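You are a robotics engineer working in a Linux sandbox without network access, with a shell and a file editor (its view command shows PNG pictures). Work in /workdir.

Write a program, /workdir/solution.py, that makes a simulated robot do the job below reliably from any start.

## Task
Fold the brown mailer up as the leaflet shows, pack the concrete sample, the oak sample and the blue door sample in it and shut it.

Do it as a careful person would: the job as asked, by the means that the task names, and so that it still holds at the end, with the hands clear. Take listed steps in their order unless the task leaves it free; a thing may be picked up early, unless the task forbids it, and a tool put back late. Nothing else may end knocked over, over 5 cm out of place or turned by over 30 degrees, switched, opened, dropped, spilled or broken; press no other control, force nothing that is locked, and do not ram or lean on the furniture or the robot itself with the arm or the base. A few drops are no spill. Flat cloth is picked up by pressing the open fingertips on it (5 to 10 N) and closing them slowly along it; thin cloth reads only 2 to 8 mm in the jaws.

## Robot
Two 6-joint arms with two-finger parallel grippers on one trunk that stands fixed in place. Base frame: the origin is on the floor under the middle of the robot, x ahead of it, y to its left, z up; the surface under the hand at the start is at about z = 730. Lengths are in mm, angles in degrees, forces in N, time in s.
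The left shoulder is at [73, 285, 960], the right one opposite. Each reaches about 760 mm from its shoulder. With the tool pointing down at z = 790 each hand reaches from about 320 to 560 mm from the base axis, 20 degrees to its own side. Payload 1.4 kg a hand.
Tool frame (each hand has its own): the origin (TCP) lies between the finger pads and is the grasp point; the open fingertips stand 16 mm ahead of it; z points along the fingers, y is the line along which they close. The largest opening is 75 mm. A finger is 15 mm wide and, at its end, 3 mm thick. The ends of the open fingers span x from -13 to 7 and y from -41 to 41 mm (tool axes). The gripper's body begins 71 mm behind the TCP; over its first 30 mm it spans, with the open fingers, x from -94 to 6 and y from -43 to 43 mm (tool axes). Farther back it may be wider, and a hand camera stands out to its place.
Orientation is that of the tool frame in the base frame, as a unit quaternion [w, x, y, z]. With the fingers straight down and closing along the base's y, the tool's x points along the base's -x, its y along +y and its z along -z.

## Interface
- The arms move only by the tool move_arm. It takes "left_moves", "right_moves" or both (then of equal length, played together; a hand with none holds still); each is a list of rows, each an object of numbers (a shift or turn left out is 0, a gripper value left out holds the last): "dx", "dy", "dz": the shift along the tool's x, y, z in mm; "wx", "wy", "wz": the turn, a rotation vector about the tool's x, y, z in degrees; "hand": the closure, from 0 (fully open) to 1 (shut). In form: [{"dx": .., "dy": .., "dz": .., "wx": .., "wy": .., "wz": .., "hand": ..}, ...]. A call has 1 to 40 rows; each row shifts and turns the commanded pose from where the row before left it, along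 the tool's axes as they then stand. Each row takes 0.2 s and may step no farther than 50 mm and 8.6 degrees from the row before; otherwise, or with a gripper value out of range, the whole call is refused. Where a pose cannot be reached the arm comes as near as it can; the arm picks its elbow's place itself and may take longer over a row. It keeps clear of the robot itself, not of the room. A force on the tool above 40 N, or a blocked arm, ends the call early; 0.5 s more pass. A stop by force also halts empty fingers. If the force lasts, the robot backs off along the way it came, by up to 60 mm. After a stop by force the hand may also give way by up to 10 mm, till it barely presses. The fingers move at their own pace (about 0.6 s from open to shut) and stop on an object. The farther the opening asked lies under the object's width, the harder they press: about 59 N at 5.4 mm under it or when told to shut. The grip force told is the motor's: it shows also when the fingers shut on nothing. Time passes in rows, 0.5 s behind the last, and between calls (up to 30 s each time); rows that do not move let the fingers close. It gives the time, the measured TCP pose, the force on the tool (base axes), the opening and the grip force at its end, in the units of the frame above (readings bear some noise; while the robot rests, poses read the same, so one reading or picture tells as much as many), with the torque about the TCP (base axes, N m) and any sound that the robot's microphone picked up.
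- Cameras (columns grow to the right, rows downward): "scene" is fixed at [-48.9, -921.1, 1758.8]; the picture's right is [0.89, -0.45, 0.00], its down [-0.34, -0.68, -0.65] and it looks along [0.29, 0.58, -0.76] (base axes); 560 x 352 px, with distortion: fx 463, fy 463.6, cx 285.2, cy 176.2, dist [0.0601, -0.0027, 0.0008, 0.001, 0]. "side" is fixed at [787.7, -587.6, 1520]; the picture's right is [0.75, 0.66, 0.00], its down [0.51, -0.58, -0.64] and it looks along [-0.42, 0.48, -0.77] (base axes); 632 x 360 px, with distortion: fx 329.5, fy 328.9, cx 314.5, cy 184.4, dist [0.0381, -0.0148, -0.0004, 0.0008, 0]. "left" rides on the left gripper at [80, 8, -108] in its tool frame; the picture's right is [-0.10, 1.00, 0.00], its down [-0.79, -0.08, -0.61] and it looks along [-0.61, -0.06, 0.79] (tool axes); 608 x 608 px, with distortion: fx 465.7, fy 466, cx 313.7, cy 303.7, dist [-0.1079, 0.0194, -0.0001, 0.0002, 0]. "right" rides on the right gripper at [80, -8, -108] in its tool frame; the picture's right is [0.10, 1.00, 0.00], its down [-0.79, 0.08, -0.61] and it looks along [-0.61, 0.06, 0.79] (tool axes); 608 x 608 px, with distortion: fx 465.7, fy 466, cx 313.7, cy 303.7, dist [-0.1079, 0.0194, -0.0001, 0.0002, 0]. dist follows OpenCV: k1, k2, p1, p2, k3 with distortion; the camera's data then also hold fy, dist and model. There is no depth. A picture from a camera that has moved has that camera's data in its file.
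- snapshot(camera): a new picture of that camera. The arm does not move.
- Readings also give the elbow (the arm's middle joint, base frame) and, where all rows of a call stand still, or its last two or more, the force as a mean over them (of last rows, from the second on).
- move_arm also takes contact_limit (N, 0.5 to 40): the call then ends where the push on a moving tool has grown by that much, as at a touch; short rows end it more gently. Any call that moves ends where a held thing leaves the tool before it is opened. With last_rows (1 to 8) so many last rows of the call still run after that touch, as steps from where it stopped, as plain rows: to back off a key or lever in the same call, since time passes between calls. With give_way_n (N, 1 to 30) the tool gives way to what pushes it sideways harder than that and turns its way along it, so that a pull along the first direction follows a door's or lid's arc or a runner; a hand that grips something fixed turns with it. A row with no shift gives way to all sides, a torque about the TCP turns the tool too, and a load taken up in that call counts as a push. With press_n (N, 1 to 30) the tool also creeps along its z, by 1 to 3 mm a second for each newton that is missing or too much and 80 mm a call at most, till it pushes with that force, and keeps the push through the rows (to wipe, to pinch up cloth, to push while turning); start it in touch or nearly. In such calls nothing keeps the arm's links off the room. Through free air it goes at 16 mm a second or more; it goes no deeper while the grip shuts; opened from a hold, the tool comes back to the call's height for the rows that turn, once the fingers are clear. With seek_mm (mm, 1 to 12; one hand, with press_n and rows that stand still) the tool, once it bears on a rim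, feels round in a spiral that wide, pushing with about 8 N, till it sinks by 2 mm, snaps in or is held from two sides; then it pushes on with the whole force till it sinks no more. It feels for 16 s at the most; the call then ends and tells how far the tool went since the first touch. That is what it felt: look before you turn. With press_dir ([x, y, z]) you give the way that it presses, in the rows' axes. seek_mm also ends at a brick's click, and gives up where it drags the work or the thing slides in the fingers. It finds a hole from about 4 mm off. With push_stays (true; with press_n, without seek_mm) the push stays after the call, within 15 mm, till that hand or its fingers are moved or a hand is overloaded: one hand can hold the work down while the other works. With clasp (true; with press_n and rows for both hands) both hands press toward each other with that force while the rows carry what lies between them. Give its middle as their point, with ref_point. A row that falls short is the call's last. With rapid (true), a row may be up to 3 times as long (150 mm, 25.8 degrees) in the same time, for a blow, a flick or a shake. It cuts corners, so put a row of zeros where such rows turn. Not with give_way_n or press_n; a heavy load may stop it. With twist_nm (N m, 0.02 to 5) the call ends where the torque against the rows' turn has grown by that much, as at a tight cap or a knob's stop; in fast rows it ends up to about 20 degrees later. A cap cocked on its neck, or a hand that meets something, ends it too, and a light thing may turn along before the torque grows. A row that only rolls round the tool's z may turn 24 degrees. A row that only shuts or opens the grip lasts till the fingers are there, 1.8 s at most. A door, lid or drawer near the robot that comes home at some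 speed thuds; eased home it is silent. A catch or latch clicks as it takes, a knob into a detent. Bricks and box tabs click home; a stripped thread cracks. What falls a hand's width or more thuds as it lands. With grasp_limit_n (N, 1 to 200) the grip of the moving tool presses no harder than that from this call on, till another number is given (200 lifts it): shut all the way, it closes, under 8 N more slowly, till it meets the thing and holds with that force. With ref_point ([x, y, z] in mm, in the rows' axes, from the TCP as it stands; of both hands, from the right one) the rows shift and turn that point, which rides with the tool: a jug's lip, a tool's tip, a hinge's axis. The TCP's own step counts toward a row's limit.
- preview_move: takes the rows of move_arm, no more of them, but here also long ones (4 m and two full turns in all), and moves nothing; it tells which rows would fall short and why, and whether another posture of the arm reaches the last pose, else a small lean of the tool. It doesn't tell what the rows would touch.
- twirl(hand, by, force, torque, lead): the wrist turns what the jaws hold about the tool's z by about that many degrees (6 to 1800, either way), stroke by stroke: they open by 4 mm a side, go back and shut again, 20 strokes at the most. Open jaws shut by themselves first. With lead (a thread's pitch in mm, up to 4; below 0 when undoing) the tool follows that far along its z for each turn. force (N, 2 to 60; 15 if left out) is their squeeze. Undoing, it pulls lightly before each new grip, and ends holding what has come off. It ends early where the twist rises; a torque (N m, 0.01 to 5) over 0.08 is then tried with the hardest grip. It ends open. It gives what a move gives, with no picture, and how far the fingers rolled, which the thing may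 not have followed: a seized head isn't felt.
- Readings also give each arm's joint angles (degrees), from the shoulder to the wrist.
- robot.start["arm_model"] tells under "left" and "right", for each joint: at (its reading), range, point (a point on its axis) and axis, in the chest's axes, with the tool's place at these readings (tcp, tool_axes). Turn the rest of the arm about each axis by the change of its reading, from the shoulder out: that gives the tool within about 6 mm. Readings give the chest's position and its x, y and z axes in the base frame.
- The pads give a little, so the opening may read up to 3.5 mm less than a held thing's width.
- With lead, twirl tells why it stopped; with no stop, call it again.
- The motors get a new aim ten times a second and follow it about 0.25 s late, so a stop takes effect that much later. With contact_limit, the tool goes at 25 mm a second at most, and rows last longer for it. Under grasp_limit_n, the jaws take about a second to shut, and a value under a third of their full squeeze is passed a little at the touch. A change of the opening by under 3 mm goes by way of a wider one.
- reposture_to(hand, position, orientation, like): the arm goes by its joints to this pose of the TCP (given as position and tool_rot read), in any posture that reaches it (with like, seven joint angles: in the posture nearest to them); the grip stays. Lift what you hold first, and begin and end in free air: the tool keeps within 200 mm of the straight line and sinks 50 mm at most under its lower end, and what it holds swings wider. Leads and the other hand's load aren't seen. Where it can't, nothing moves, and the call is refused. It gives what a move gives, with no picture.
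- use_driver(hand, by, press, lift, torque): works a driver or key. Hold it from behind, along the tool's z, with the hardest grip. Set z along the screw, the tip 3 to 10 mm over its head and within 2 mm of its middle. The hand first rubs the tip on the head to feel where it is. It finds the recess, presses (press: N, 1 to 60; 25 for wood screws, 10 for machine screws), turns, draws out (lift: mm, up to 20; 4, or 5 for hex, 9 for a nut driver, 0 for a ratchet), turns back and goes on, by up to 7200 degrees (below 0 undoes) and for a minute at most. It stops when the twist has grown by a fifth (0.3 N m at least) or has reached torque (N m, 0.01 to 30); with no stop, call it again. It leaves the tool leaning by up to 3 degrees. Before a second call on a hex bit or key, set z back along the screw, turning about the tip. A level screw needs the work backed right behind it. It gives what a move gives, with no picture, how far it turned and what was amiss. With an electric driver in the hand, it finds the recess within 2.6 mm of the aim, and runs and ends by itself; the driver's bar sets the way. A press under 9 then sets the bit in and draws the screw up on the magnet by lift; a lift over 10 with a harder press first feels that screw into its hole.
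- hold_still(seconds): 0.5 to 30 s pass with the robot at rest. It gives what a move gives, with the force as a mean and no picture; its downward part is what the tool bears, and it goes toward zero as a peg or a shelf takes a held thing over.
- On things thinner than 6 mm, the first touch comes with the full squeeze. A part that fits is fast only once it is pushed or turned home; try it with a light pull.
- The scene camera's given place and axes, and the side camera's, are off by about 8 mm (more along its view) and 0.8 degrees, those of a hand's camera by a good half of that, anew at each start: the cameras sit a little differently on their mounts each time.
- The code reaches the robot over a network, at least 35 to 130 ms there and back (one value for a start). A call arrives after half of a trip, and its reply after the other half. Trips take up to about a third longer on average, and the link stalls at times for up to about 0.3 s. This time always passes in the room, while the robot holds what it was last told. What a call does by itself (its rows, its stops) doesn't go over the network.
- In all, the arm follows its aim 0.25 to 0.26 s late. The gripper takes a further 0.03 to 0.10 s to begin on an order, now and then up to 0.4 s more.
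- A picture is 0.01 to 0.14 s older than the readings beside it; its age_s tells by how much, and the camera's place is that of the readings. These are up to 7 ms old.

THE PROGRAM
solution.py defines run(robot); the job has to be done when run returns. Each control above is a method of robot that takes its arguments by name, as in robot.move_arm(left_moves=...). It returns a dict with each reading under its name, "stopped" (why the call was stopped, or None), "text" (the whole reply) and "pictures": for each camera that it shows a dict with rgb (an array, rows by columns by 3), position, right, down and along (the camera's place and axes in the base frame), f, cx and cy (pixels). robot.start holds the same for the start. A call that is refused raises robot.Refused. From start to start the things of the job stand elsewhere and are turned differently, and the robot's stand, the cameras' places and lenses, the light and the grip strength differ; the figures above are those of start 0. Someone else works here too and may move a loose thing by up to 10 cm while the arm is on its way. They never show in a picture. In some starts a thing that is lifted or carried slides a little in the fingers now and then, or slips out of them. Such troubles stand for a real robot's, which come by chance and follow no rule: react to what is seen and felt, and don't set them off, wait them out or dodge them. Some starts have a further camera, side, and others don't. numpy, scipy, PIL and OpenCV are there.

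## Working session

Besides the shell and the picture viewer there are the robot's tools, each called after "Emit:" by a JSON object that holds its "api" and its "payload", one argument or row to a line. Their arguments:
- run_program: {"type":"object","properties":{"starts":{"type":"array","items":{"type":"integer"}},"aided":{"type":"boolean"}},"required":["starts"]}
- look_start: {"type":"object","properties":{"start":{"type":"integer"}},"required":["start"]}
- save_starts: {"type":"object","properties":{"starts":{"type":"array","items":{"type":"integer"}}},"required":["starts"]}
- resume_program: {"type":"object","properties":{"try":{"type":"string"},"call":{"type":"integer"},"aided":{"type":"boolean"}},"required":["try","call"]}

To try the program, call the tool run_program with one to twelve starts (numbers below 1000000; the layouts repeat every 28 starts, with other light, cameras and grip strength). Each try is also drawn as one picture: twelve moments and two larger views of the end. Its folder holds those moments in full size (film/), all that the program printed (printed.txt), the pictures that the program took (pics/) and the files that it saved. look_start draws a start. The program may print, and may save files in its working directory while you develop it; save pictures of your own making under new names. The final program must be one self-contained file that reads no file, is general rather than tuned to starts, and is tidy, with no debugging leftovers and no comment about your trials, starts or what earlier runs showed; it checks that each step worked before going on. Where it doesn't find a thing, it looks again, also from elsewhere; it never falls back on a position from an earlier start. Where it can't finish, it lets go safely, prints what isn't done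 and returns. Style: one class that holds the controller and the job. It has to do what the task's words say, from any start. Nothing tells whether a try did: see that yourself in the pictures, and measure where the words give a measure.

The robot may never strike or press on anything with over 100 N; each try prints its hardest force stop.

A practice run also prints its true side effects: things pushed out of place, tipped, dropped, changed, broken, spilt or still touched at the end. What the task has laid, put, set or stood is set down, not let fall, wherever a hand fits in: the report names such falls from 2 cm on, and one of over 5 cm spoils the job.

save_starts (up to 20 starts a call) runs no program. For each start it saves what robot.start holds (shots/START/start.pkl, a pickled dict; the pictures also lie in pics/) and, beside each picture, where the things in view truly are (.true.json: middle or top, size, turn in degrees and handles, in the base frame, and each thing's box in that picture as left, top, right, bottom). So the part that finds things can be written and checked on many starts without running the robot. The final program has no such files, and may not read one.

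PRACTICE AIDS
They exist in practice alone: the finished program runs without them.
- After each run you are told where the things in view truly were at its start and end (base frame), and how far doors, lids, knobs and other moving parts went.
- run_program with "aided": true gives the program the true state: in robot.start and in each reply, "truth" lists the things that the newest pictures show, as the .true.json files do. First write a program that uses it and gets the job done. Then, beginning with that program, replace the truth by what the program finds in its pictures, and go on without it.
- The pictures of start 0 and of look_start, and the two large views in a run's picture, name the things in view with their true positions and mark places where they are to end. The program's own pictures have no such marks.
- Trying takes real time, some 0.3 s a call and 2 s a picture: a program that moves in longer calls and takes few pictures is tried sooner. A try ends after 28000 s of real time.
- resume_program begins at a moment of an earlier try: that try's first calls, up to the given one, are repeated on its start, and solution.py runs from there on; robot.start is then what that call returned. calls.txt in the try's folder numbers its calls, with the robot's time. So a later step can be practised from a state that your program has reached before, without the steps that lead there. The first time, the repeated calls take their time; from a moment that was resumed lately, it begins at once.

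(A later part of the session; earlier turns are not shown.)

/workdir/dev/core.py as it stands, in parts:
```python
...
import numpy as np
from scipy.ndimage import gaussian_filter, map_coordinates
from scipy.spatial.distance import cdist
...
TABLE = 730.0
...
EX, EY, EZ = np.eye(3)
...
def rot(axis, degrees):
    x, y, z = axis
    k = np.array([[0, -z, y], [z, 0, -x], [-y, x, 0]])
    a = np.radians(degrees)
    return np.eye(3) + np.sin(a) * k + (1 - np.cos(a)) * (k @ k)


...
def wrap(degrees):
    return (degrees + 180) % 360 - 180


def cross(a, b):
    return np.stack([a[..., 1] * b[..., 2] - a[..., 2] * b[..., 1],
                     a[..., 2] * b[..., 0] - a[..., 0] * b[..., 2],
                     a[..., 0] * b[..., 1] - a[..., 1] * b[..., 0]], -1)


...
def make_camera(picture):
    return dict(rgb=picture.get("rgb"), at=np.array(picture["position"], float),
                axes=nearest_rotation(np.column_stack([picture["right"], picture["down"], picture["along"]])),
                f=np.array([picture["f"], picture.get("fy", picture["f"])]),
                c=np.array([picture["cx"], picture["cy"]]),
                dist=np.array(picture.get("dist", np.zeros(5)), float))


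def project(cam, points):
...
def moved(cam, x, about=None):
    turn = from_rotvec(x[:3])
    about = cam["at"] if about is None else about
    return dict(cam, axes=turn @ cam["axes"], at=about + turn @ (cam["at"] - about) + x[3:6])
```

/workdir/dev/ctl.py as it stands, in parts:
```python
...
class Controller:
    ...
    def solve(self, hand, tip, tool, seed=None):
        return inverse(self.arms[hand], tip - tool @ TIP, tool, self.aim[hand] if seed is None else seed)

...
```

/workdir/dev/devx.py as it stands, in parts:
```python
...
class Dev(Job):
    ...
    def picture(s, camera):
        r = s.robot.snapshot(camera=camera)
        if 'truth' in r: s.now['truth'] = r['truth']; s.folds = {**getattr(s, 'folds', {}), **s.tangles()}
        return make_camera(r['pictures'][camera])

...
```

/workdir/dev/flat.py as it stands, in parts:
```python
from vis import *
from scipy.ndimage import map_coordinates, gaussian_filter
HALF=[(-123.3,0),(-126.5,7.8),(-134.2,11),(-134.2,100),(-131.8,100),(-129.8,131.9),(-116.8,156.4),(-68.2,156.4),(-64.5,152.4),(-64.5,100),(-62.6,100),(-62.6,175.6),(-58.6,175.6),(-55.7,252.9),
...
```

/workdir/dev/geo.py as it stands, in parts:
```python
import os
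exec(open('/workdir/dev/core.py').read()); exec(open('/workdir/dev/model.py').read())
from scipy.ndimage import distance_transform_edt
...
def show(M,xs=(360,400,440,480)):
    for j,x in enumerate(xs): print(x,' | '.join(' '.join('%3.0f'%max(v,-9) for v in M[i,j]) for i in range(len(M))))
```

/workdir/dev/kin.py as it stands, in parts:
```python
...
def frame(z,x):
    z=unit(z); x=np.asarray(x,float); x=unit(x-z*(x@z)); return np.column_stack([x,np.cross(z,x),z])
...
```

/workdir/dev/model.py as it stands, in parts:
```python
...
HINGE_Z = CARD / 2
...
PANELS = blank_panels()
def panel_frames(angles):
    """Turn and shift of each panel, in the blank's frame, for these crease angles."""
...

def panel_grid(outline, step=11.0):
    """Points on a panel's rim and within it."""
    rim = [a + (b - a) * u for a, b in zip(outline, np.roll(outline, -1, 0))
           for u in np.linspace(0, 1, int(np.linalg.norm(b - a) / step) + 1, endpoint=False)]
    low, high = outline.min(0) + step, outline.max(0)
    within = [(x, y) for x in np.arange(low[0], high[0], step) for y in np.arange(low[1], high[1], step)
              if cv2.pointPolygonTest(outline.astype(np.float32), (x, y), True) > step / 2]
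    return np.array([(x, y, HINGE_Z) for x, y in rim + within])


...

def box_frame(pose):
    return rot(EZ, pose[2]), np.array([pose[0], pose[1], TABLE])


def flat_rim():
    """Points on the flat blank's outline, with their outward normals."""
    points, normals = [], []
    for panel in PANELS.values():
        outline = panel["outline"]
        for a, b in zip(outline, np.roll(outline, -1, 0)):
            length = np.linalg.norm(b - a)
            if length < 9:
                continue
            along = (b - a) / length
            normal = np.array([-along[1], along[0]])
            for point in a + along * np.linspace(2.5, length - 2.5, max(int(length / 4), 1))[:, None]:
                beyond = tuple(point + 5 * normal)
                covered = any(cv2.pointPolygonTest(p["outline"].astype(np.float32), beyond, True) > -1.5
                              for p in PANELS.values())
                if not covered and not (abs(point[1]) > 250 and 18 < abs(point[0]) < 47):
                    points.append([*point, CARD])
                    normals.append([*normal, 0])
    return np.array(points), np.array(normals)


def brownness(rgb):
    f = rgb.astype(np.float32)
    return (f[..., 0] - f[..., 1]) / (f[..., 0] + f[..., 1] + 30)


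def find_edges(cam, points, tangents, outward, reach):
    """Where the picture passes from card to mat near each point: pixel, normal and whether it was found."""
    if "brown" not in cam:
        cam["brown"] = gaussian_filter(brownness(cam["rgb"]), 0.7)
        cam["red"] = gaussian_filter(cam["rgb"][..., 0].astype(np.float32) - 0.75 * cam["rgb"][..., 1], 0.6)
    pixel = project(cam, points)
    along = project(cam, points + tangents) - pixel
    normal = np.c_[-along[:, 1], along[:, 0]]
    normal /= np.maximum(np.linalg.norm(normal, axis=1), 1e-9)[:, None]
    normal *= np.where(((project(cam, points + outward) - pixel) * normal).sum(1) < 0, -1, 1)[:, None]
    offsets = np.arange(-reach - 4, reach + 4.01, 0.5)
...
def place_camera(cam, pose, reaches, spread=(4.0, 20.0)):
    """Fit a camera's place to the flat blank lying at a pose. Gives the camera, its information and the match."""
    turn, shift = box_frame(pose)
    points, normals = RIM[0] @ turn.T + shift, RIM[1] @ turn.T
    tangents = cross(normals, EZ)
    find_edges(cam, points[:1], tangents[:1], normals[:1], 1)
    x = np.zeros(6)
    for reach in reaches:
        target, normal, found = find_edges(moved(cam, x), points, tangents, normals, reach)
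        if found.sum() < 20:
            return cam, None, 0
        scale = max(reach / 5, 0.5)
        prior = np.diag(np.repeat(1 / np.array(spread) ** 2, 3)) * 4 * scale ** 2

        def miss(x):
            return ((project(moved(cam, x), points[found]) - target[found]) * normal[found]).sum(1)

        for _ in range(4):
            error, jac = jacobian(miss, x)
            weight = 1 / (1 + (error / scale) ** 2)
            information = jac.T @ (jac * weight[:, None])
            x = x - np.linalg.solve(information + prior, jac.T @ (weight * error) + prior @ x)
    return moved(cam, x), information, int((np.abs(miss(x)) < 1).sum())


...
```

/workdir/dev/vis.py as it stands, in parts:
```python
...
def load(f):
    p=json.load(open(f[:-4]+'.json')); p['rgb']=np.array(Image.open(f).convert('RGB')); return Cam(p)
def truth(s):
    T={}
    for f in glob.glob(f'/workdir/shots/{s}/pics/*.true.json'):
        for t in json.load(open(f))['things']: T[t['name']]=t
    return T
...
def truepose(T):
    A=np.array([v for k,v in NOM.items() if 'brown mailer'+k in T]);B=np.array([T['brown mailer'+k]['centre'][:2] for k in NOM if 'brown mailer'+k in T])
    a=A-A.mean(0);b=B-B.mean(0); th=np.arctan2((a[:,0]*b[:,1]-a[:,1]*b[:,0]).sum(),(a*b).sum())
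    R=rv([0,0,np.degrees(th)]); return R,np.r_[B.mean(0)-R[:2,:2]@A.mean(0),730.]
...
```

```bash
cd /workdir/dev && df -h /workdir | tail -1 && mkdir -p old && cp core.py model.py ctl.py job.py devx.py old/ && python - <<'E'
s=open('model.py').read()
a=s.index("def panel_grid(")
s=s[:a]+'''def box_frame(pose):
    return rot(EZ, pose[2]), np.array([pose[0], pose[1], TABLE])


def placed(points, pose, folds):
    """Points given for each panel of the flat blank, in the base frame."""
    turn, shift = box_frame(pose)
    return np.concatenate([points[name] @ r.T + t for name, (r, t) in panel_frames(folds).items()]) @ turn.T + shift


def depth_in(outline, point):
    return cv2.pointPolygonTest(outline.astype(np.float32), (float(point[0]), float(point[1])), True)


def on_blank(point, margin=0.0):
    return any(depth_in(panel["outline"], point) > -margin for panel in PANELS.values())


def sides(outline):
    return zip(outline, np.roll(outline, -1, 0))


def rim_points(outline, step):
    return np.array([[*(a + (b - a) * u), HINGE_Z] for a, b in sides(outline)
                     for u in np.linspace(0, 1, int(np.linalg.norm(b - a) / step) + 1, endpoint=False)])


def cover_points(outline, step=11.0):
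    low, high = outline.min(0) + step, outline.max(0)
    within = [(x, y, HINGE_Z) for x in np.arange(low[0], high[0], step) for y in np.arange(low[1], high[1], step)
              if depth_in(outline, (x, y)) > step / 2]
    return np.array([*rim_points(outline, step), *within])


def edge_points(outline, step=4.0):
    """Points along a panel's edges, each with one a little farther on and one on the panel's inner face."""
    points = []
    for a, b in sides(outline):
        length = np.linalg.norm(b - a)
        along = np.array([*(b - a) / length, 0])
        for u in np.linspace(2.5, length - 2.5, int(length / step) if length >= 9 else 0):
            point = np.array([*a, HINGE_Z]) + u * along
            on_tab = abs(point[1]) > 250 and 18 < abs(point[0]) < 47
            if not on_tab:
                points.append([point, point + along, point + HINGE_Z * EZ])
    return np.array(points)


def flat_rim():
    """Points on the flat blank's outline, with their outward normals."""
    edges = np.concatenate(list(EDGES.values()))
    normals = cross(EZ, edges[:, 1] - edges[:, 0])
    free = [not on_blank(point, 1.5) for point in edges[:, 0] + 5 * normals]
    return edges[free, 2], normals[free]


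COVER = {name: cover_points(panel["outline"]) for name, panel in PANELS.items()}
OUTLINES = {name: rim_points(panel["outline"], 40) for name, panel in PANELS.items()}
OUTLINE_ENDS = np.cumsum([len(points) for points in OUTLINES.values()])[:-1]
EDGES = {name: edge_points(panel["outline"]) for name, panel in PANELS.items()}
RIM, RIM_NORMALS = flat_rim()
SAMPLE = np.array([[x, y, z] for z in (16, 0) for x, y in ((37.5, 24), (-37.5, 24), (-37.5, -24), (37.5, -24))])
SAMPLE_COLOURS = {"concrete": "grey", "oak": "card", "blue": "blue"}


def sample_corners(pose, grown=(0, 0)):
    turn, shift = box_frame(pose)
    return (SAMPLE + np.sign(SAMPLE) * [*grown, 0]) @ turn.T + shift


'''
open('model.py','w').write(s)
s=open('core.py').read()
s=s.replace("import gaussian_filter, map_coordinates","import map_coordinates")
open('core.py','w').write(s)
E
cat > see.py <<'E'
# ---- seeing
def ramp(value, zero, one):
    return np.clip((value - zero) / (one - zero), 0, 1)


def read_colours(cam):
    """Add to a picture how much each pixel looks like the green mat, like card, like grey and like blue."""
    rgb = cv2.GaussianBlur(cam["rgb"].astype(np.float32), (0, 0), 0.7)
    level = np.log(rgb + 8)
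    red, blue = level[..., 0] - level[..., 1], level[..., 2] - level[..., 1]
    green = (red < -0.06) & (blue < -0.05) & (rgb[..., 1] > 35)
    usual = [np.median(v[green]) for v in (red, blue, rgb[..., 1])] if green.sum() > 2000 else (-0.11, -0.24, 90)
    red, blue, light = red - usual[0], blue - usual[1], rgb[..., 1] / usual[2]
    mat = ramp(red + 0.6 * blue, 0.15, 0.10) * ramp(blue, 0.16, 0.10)
    card, deep = ramp(red - blue, 0.17, 0.25) * (1 - mat), ramp(blue - red, 0.24, 0.34)
    return dict(cam, mat=mat, card=card, blue=deep, grey=(1 - mat) * (1 - card) * (1 - deep) * ramp(light, 0.5, 0.7),
                redness=rgb[..., 0] - 0.75 * rgb[..., 1])


def paint(shape, polygons):
    mask = np.zeros(shape, np.uint8)
    for polygon in polygons:
        cv2.fillPoly(mask, [np.rint(np.clip(polygon, -3000, 3000) * 8).astype(np.int32)], 1, shift=3)
    return mask


def grow(mask, radius):
    return cv2.dilate(mask, cv2.getStructuringElement(cv2.MORPH_ELLIPSE, (2 * radius + 1,) * 2))


def box_mask(cam, outlines):
    return paint(cam["mat"].shape, np.split(project(cam, outlines), OUTLINE_ENDS))


def sample_mask(cam, pose, grown=(0, 0)):
    corners = project(cam, sample_corners(pose, grown)).astype(np.float32)
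    return paint(cam["mat"].shape, [cv2.convexHull(corners)[:, 0]])


# A map of the table: its cells' size and their middles in the base frame.
CELL = 5.0
MAP = np.stack(np.meshgrid(np.arange(-100, 1000, CELL), np.arange(-800, 650, CELL)), -1)


def cells(points):
    return (np.asarray(points)[..., :2] - MAP[0, 0]) / CELL


def at_cells(chart, points):
    column, row = np.moveaxis(cells(points), -1, 0)
    return map_coordinates(chart, [row, column], order=1)


def chart(cam, layer, z=TABLE):
    """A layer of a picture, laid on the map."""
    pixels = project(cam, np.dstack([MAP, np.full(MAP.shape[:2], z)])).astype(np.float32)
    return cv2.remap(layer.astype(np.float32), pixels[..., 0], pixels[..., 1], cv2.INTER_LINEAR)


def stencil(polygons, heading, radius):
    turn = rot(EZ, heading)[:2, :2]
    return paint((2 * radius + 1,) * 2, [polygon[:, :2] @ turn.T / CELL + radius for polygon in polygons])


def match(layer, mask):
    return cv2.filter2D(layer, -1, mask / np.float32(mask.sum()), borderType=cv2.BORDER_CONSTANT)


def search_blank(cams, headings, bias):
    """The pose in which the flat blank covers the most card amid the most mat, and how well it does, up to 2."""
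    layer = sum(chart(cam, cam["card"] - cam["mat"]) for cam in cams) / len(cams)
    found = []
    for heading in headings:
        inside = stencil(OUTLINES.values(), heading, 76)
        score = match(layer, inside) - match(layer, grow(inside, 7) - inside) + bias
        found.append((score.max(), *MAP.reshape(-1, 2)[score.argmax()], heading))
    best = max(found)
    return np.array(best[1:]), best[0]


def find_edges(cam, pixel, normal, reach):
    """Where the picture passes from card to mat along each normal, and whether it does."""
    offsets = np.arange(-reach - 4, reach + 4.01, 0.5)
    line = pixel[:, None] + normal[:, None] * offsets[None, :, None]
    card, mat, red = (map_coordinates(cam[layer], [line[..., 1], line[..., 0]], order=1, cval=np.nan)
                      for layer in ("card", "mat", "redness"))
    drop = red[:, 6:-10] - red[:, 10:-6]
    drop = np.where((card[:, :-16] > 0.5) & (mat[:, 16:] > 0.3) & np.isfinite(drop), drop, 0)
    offsets = offsets[8:-8]
    best = np.argmax(drop * np.exp(-0.5 * (offsets / reach) ** 2), 1)
    rows = np.arange(len(best))
    found = (drop[rows, best] > 5) & (best > 0) & (best < len(offsets) - 1)
    best = np.clip(best, 1, len(offsets) - 2)
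    before, peak, after = drop[rows, best - 1], drop[rows, best], drop[rows, best + 1]
    fine = np.clip(0.5 * (before - after) / np.minimum(before - 2 * peak + after, -1e-6), -0.5, 0.5)
    return pixel + normal * (offsets[best] + 0.5 * fine)[:, None], found


def edge_normals(cam, points, ahead):
    pixel = project(cam, points)
    along = project(cam, ahead) - pixel
    return pixel, along[:, ::-1] * [-1, 1] / np.maximum(np.linalg.norm(along, axis=1), 1e-9)[:, None]


def jacobian(function, x, step=0.01):
    value = function(x)
    return value, np.column_stack([(function(x + d) - value) / step for d in np.eye(len(x)) * step])


def robust_fit(miss, x, spread, scale):
    """Least squares that gives outliers little say and holds x near zero. Gives x and the information on it."""
    prior = np.diag((2 * scale / spread) ** 2)
    for _ in range(3):
        error, jac = jacobian(miss, x)
        weight = 1 / (1 + (error / scale) ** 2)
        information = jac.T @ (jac * weight[:, None])
        x = x - np.linalg.solve(information + prior, jac.T @ (weight * error) + prior @ x)
    return x, information


def climb(score, x, steps, scales):
    """Raise a score by trying steps of falling size along each axis."""
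    x, best = np.array(x, float), score(x)
    for scale in scales:
        for _ in range(12):
            start = best
            for step in np.diag(steps) * scale:
                for trial in (x + step, x - step):
                    value = score(trial)
                    if value > best:
                        x, best = trial, value
                        break
            if best == start:
                break
    return x, best


def place_camera(cam, pose, spread):
    """Fit a camera's place to the flat blank lying at a pose. Gives the camera, its information and the match."""
    turn, shift = box_frame(pose)
    near = -0.25 * (np.linalg.norm(MAP - pose[:2], axis=2) / 100) ** 2
    seems = search_blank([cam], pose[2] + np.arange(-8, 9, 2), near)[0]
    cam = moved(cam, np.r_[0, 0, pose[2] - seems[2], (pose - seems)[:2], 0], box_frame(seems)[1])
    points, outward = RIM @ turn.T + shift, RIM_NORMALS @ turn.T
    x = np.zeros(6)
    for reach in (24, 16, 10, 6, 4, 3, 3):
        pixel, normal = edge_normals(moved(cam, x), points, points + cross(outward, EZ))
        normal *= np.sign(((project(moved(cam, x), points + outward) - pixel) * normal).sum(1))[:, None]
        target, found = find_edges(cam, pixel, normal, reach)
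        if found.sum() < 20:
            return cam, None, 0

        def miss(x):
            return ((project(moved(cam, x), points[found]) - target[found]) * normal[found]).sum(1)

        x, information = robust_fit(miss, x, np.repeat(spread, 3), max(reach / 5, 0.5))
    return moved(cam, x), information, int((np.abs(miss(x)) < 1).sum())


def shrunk(cam, layer, about):
    """A camera with pixels about 2 mm wide at a point, and a layer of its picture in square mm."""
    size = np.linalg.norm(cam["at"] - about) / cam["f"][0]
    by = max(round(2.2 / size), 1)
    layer = cv2.resize(layer, None, fx=1 / by, fy=1 / by, interpolation=cv2.INTER_AREA) * np.float32(by * size) ** 2
    return dict(cam, mat=layer, f=cam["f"] / by, c=(cam["c"] + 0.5) / by - 0.5), layer.astype(np.float32)


def total(layer, mask):
    return cv2.mean(layer, mask)[0] * cv2.countNonZero(mask)


def rough_box(cams, pose, folds, former):
    """Fit the box's outline to the card in the pictures. The creases in former may still be at those angles."""
    views = [shrunk(cam, cam["card"] - cam["mat"], box_frame(pose)[1]) for cam in cams]
    hoped = np.array([folds[name] for name in former])

    def score(x):
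        outlines = placed(OUTLINES, x[:3], {**folds, **dict(zip(former, x[3:]))})
        return sum(total(layer, box_mask(cam, outlines)) for cam, layer in views) - 4 * np.abs(x[3:] - hoped).sum()

    steps = np.r_[2, 2, 0.7, np.full(len(former), 2)]
    seeds = [np.r_[pose, hoped + (list(former.values()) - hoped) * u] for u in ((0, 0.5, 1) if former else (0,))]
    x = max((climb(score, seed, steps, (12, 6, 3)) for seed in seeds), key=lambda result: result[1])[0]
    x = climb(score, x, steps, (2, 1))[0]
    return x[:3], {**folds, **dict(zip(former, x[3:]))}


def box_edges(cam, pose, folds, reach):
    """The box's edges that stand against the mat: which they are, their card face, and where and how they show."""
    edges = placed(EDGES, pose, folds)
    mask = box_mask(cam, placed(OUTLINES, pose, folds))
    pixel, normal = edge_normals(cam, edges[:, 0], edges[:, 1])
    index, normal = np.tile(np.arange(len(edges)), 2), np.vstack([normal, -normal])
    across = ((project(cam, edges[:, 2]) - pixel)[index] * normal).sum(1)
    outside, inside = (map_coordinates(mask, (pixel[index] + normal * by).T[::-1], order=0) for by in (2, -2))
    keep = (outside == 0) & (inside == 1)
    target, found = find_edges(cam, (pixel[index] + normal * np.abs(across)[:, None])[keep], normal[keep], reach)
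    return index[keep][found], np.sign(across)[keep][found, None], target[found], normal[keep][found]


def fine_box(cams, pose, folds, loose):
    """Fit the box's pose and all its creases to its edges. Gives them, and how many edge points agree."""
    names = list(folds)
    spread = np.r_[6, 6, 3, [5.0 if name in loose else 1.2 for name in names], np.repeat([c["doubt"] for c in cams], 3)]
    x = np.zeros(len(spread))

    def state(x):
        turns = x[3 + len(names):].reshape(-1, 3)
        return (pose + x[:3], {name: folds[name] + by for name, by in zip(names, x[3:])},
                [moved(cam, np.r_[turn, 0, 0, 0]) for cam, turn in zip(cams, turns)])

    def miss(x):
        *box, views = state(x)
        edges = placed(EDGES, *box)
        return np.concatenate([((project(cam, edges[i, 0] + face * (edges[i, 2] - edges[i, 0])) - target) * normal).sum(1)
                               for cam, (i, face, target, normal) in zip(views, seen)])

    for reach in (7, 4, 3):
        *box, views = state(x)
        seen = [box_edges(cam, *box, reach) for cam in views]
        x = robust_fit(miss, x, spread, reach / 4)[0]
    return *state(x)[:2], int((np.abs(miss(x)) < 1.2).sum())


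def misfit(cam, pose, folds, margin):
    """The shares of the box's area that lie on mat, and that card beside it has, in a picture."""
    mask = box_mask(cam, placed(OUTLINES, pose, folds))
    area = max(total(cam["card"], mask) + total(cam["mat"], mask), 500)
    wider = grow(mask, margin)
    return total(cam["mat"], 1 - grow(1 - mask, margin)) / area, total(cam["card"], grow(wider, 3 * margin) - wider) / area


def sample_layers(cam, colour, box):
    """How much each pixel speaks for a sample of a colour, and how much it looks like what lies round one."""
    ground = np.maximum(cam["mat"], cam["card"] * grow(box_mask(cam, placed(OUTLINES, *box)), 2))
    others = sum(cam[other] for other in ("card", "blue") if other != colour)
    return np.clip(np.maximum(cam[colour], 0.4 * cam["grey"]) * (1 - ground) - ground - others, -1, 1), ground


def fit_sample(cams, colour, box, pose):
    """Fit a sample's outline to the pictures. Gives its pose and, up to 1, how well it shows in the best of them."""
    layers = [sample_layers(cam, colour, box) for cam in cams]
    pose = climb(lambda x: sum(total(own, sample_mask(cam, x)) for cam, (own, _) in zip(cams, layers)),
                 pose, np.array([1, 1, 1.5]), (8, 4, 2, 1, 0.5))[0]
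    shows = []
    for cam, (own, ground) in zip(cams, layers):
        ring = sample_mask(cam, pose, (12, 12)) - sample_mask(cam, pose, (4, 4))
        whole = (np.abs(project(cam, sample_corners(pose)) / own.shape[::-1] - 0.5) < 0.5).all()
        shows.append(whole * max(cv2.mean(own, sample_mask(cam, pose))[0], 0) * cv2.mean(ground, ring)[0])
    return pose, max(shows)


def search_sample(cams, colour, box, allowed):
    """The likeliest places of a sample, the best first, each with how well it shows."""
    charts = [[chart(cam, layer, TABLE + 14) for layer in sample_layers(cam, colour, box)] for cam in cams]
    headings, scores = np.arange(0, 180, 15), []
    for heading in headings:
        inside = stencil([SAMPLE[:4]], heading, 16)
        ring = grow(inside, 5) - grow(inside, 2)
        scores.append(sum((np.maximum(match(own, inside), 0) * match(ground, ring)) ** 2 for own, ground in charts))
    best, found = np.max(scores, 0) * allowed, []
    for _ in range(3):
        row, column = np.unravel_index(best.argmax(), best.shape)
        if best[row, column] < 0.04:
            break
        found.append(fit_sample(cams, colour, box, [*MAP[row, column], headings[np.argmax(scores, 0)[row, column]]]))
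        best[np.linalg.norm(MAP - MAP[row, column], axis=2) < 50] = 0
    return sorted(found, key=lambda place: -place[1])


E
cat > c.py <<'E'
import vis,pickle,time
exec(''.join(open(f).read() for f in ['core.py','model.py','see.py']))
np.set_printoptions(suppress=True,linewidth=200,precision=1)
print(len(RIM))
reach=np.linalg.norm(MAP-[60,300],axis=2)
for s in range(28):
    st=pickle.load(open(f'../shots/{s}/start.pkl','rb')); T=vis.truth(s); R,t=vis.truepose(T); tp=np.array([*t[:2],np.degrees(np.arctan2(R[1,0],R[0,0]))])
    t0=time.time(); cams={k:read_colours(make_camera(p)) for k,p in st['pictures'].items()}
    pose,sc=search_blank([cams[k] for k in ('scene','left','right')],np.arange(-180,180,5),-9.0*((MAP[...,0]<150)|(MAP[...,0]>700)))
    o=[]
    for k in ('scene','side'):
        c,inf,m=place_camera(cams[k],tp,(0.8,8.0)); o+=[k,m,np.round(c['at']-cams[k]['at'])]; cams[k]=c
    for n,col in SAMPLE_COLOURS.items():
        f=search_sample([cams['scene'],cams['side']],col,(tp,{}),(reach<750)&(MAP[...,0]>150))
        tt=next((v for k,v in T.items() if k.startswith(n)),None)
        o+=['|',n[:3]]+(['%.0f/%.0f'%(np.linalg.norm(f[0][0][:2]-tt['centre'][:2]),wrap(2*(f[0][0][2]-tt['yaw']-90))/2)] if f else [])+['%.2f'%x[1] for x in f]
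    print(s,pose-tp,'%.2f'%sc,*o,'%.1fs'%(time.time()-t0))
E
python c.py
```

```text
/dev/vda        252G  2.3G   79G   3% /
414
0 [-23.8  -5.6   0.1] 0.97 scene 341 [-2.  0. 13.] side 404 [ 6. -0.  1.] | con 2/-3 0.77 0.31 0.09 | oak 292/76 0.47 0.45 0.03 | blu 2/2 0.70 0.29 6.2s
1 [-15.5   1.2  -2. ] 1.04 scene 323 [ 4.  0. -8.] side 328 [-1.  2.  3.] | con 2/-2 0.74 0.39 0.21 | oak 1/-2 0.71 0.62 0.34 | blu 2/2 0.77 0.22 6.2s
2 [-5.9  8.  -1.1] 1.05 scene 374 [ 4.  1. -0.] side 351 [9. 2. 8.] | con 2/1 0.84 0.26 0.23 | oak 3/1 0.74 0.26 0.00 | blu 3/2 0.82 0.30 6.1s
3 [-2.7  7.5 -1.8] 1.08 scene 294 [ 4.  6. -8.] side 324 [-5.  1.  0.] | con 4/-6 0.80 0.13 0.00 | oak 2/-1 0.73 0.30 0.12 | blu 1/2 0.80 0.27 6.2s
4 [ 3.2  9.4 -1.2] 1.09 scene 335 [  4.   4. -12.] side 249 [-5. -0. -0.] | con 4/1 0.85 0.16 0.02 | oak 0/-0 0.80 0.48 0.24 | blu 2/4 0.80 0.32 6.1s
5 [3.2 6.8 0.5] 0.89 scene 313 [ -9.   3. -10.] side 297 [-1.  3. -8.] | con 3/2 0.86 0.00 0.00 | oak 5/3 0.60 0.53 0.04 | blu 3/-1 0.77 0.32 6.0s
6 [-24.7 -10.    4. ] 1.01 scene 387 [12.  1.  7.] side 387 [ 6.  4. -8.] | con 3/-2 0.82 0.34 0.22 | oak 1/-1 0.70 0.25 0.12 | blu 1/2 0.77 0.28 6.0s
7 [-2.2 23.3 -2.1] 0.88 scene 318 [ 7.  2. -5.] side 295 [-7.  2.  1.] | con 289/-6 0.19 0.12 0.10 | oak 2/-1 0.58 0.28 0.11 | blu 4/12 0.47 0.04 6.0s
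8 [  1.9 -18.3   1.5] 0.93 scene 391 [-2.  5.  1.] side 404 [-2. -1.  6.] | con 4/-0 0.82 0.24 0.12 | oak 4/6 0.73 0.31 0.11 | blu 4/8 0.58 0.29 5.9s
9 [12.  -1.8 -1.8] 1.00 scene 403 [-3. 13. -8.] side 409 [ 5. -4. -0.] | con 4/-7 0.32 0.25 0.17 | oak 1/1 0.69 0.55 0.34 | blu 5/-2 0.70 0.05 6.0s
10 [ 4.9  5.9 -1.1] 0.96 scene 345 [  6.  -2. -11.] side 310 [-6. -2. -5.] | con 1/-0 0.90 0.34 0.24 | oak 2/0 0.88 0.30 0.23 | blu 2/-0 0.76 0.34 6.2s
11 [-1.9 -0.1  1.4] 0.89 scene 410 [ 4. -7.  7.] side 342 [-3. -1.  3.] | con 17/-1 0.36 0.29 0.18 | oak 0/-3 0.72 0.55 0.22 | blu 2/0 0.78 0.16 6.1s
12 [19.9  2.7  2. ] 1.05 scene 338 [-2.  2.  1.] side 323 [-3. -3. -0.] | con 1/-1 0.90 0.40 0.29 | oak 1/3 0.82 0.24 0.17 | blu 3/4 0.83 0.33 6.1s
13 [10.9  1.7  0.3] 1.06 scene 391 [ -2.  16. -18.] side 391 [-3.  5.  8.] | con 4/6 0.68 0.33 0.30 | oak 333/-57 0.35 0.31 0.20 | blu 171/-61 0.20 6.0s
14 [10.1  0.6  2.3] 1.16 scene 400 [-0. -4. -1.] side 377 [ 4. -3. -5.] | con 2/0 0.93 0.30 0.17 | oak 0/3 0.80 0.37 0.26 | blu 1/-3 0.84 0.37 6.1s
15 [ 7.3  2.2 -3. ] 0.80 scene 381 [ 3. 10. -1.] side 359 [-4. -4. -1.] | con 4/2 0.67 0.48 0.30 | oak 5/-0 0.68 0.41 0.28 | blu 2/-5 0.70 0.21 0.12 6.3s
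16 [-11.7 -12.1   1.3] 1.08 scene 399 [-3.  2.  7.] side 391 [ 5. -4.  4.] | con 2/1 0.81 0.25 0.19 | oak 7/-8 0.53 0.47 0.28 | blu 4/-3 0.68 0.26 6.3s
17 [-17.1  -3.   -0.1] 0.96 scene 362 [33. -1.  1.] side 397 [-0. -2.  2.] | con 7/-4 0.52 0.18 0.17 | oak 7/-8 0.26 0.22 0.22 | blu 5/-2 0.80 0.22 6.3s
18 [-8.4 11.5 -3.8] 0.89 scene 345 [11. -4.  2.] side 326 [ 1.  4. -3.] | con 4/-3 0.44 0.18 0.15 | oak 9/2 0.56 0.42 0.35 | blu 4/2 0.60 6.2s
19 [14.  -6.3 -0.3] 1.09 scene 340 [-3.  1.  4.] side 273 [-1. -5. -2.] | con 3/-1 0.92 0.36 0.24 | oak 2/4 0.74 0.36 0.31 | blu 2/1 0.72 0.35 6.3s
20 [-10.2  -2.7   0.5] 0.57 scene 242 [11. -6. -4.] side 253 [12.  7. -7.] | con 0/-1 0.55 0.48 0.37 | oak 2/-1 0.78 0.48 0.41 | blu 2/-2 0.77 0.22 6.4s
21 [-5.   1.7 -0.6] 0.91 scene 377 [1. 7. 4.] side 297 [-7. -8. -5.] | con 1/-6 0.67 0.10 0.07 | oak 3/2 0.81 0.47 0.02 | blu 3/-2 0.76 0.04 0.02 6.3s
22 [ 2.9 31.6  0.8] 1.05 scene 398 [ -1. -13.  -5.] side 279 [ 6.  2. -3.] | con 2/2 0.52 0.42 0.29 | oak 6/11 0.39 0.37 0.24 | blu 1/-4 0.60 0.13 0.09 6.3s
23 [-4.6 26.  -0.1] 1.03 scene 382 [  1.  -8. -10.] side 370 [5. 7. 1.] | con 4/-1 0.55 0.27 0.17 | oak 3/-2 0.70 0.31 0.26 | blu 2/0 0.66 0.19 6.3s
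24 [13.9 -1.3  0.3] 0.85 scene 257 [-7. -3. -1.] side 290 [-3.  6.  1.] | con 3/4 0.81 0.57 0.52 | oak 3/0 0.68 0.47 0.30 | blu 1/0 0.75 0.27 0.21 6.0s
25 [16.5  7.5  1.1] 1.04 scene 353 [-2.  3. -5.] side 386 [ 3. -1.  6.] | con 2/2 0.82 0.38 0.15 | oak 1/4 0.77 0.29 0.00 | blu 0/1 0.88 0.28 6.0s
26 [-16.9   2.9  -0.6] 0.94 scene 295 [ 4. 10.  3.] side 231 [12. 13.  3.] | con 1/0 0.84 0.39 0.26 | oak 1/1 0.62 0.37 0.28 | blu 1/1 0.83 0.30 6.0s
27 [13.7 -4.7 -1.2] 0.91 scene 335 [-17.  -4.   3.] side 371 [ 2. -2.  2.] | con 2/3 0.92 0.30 0.26 | oak 4/-2 0.77 0.36 0.23 | blu 2/-3 0.83 0.30 0.11 6.0s
```

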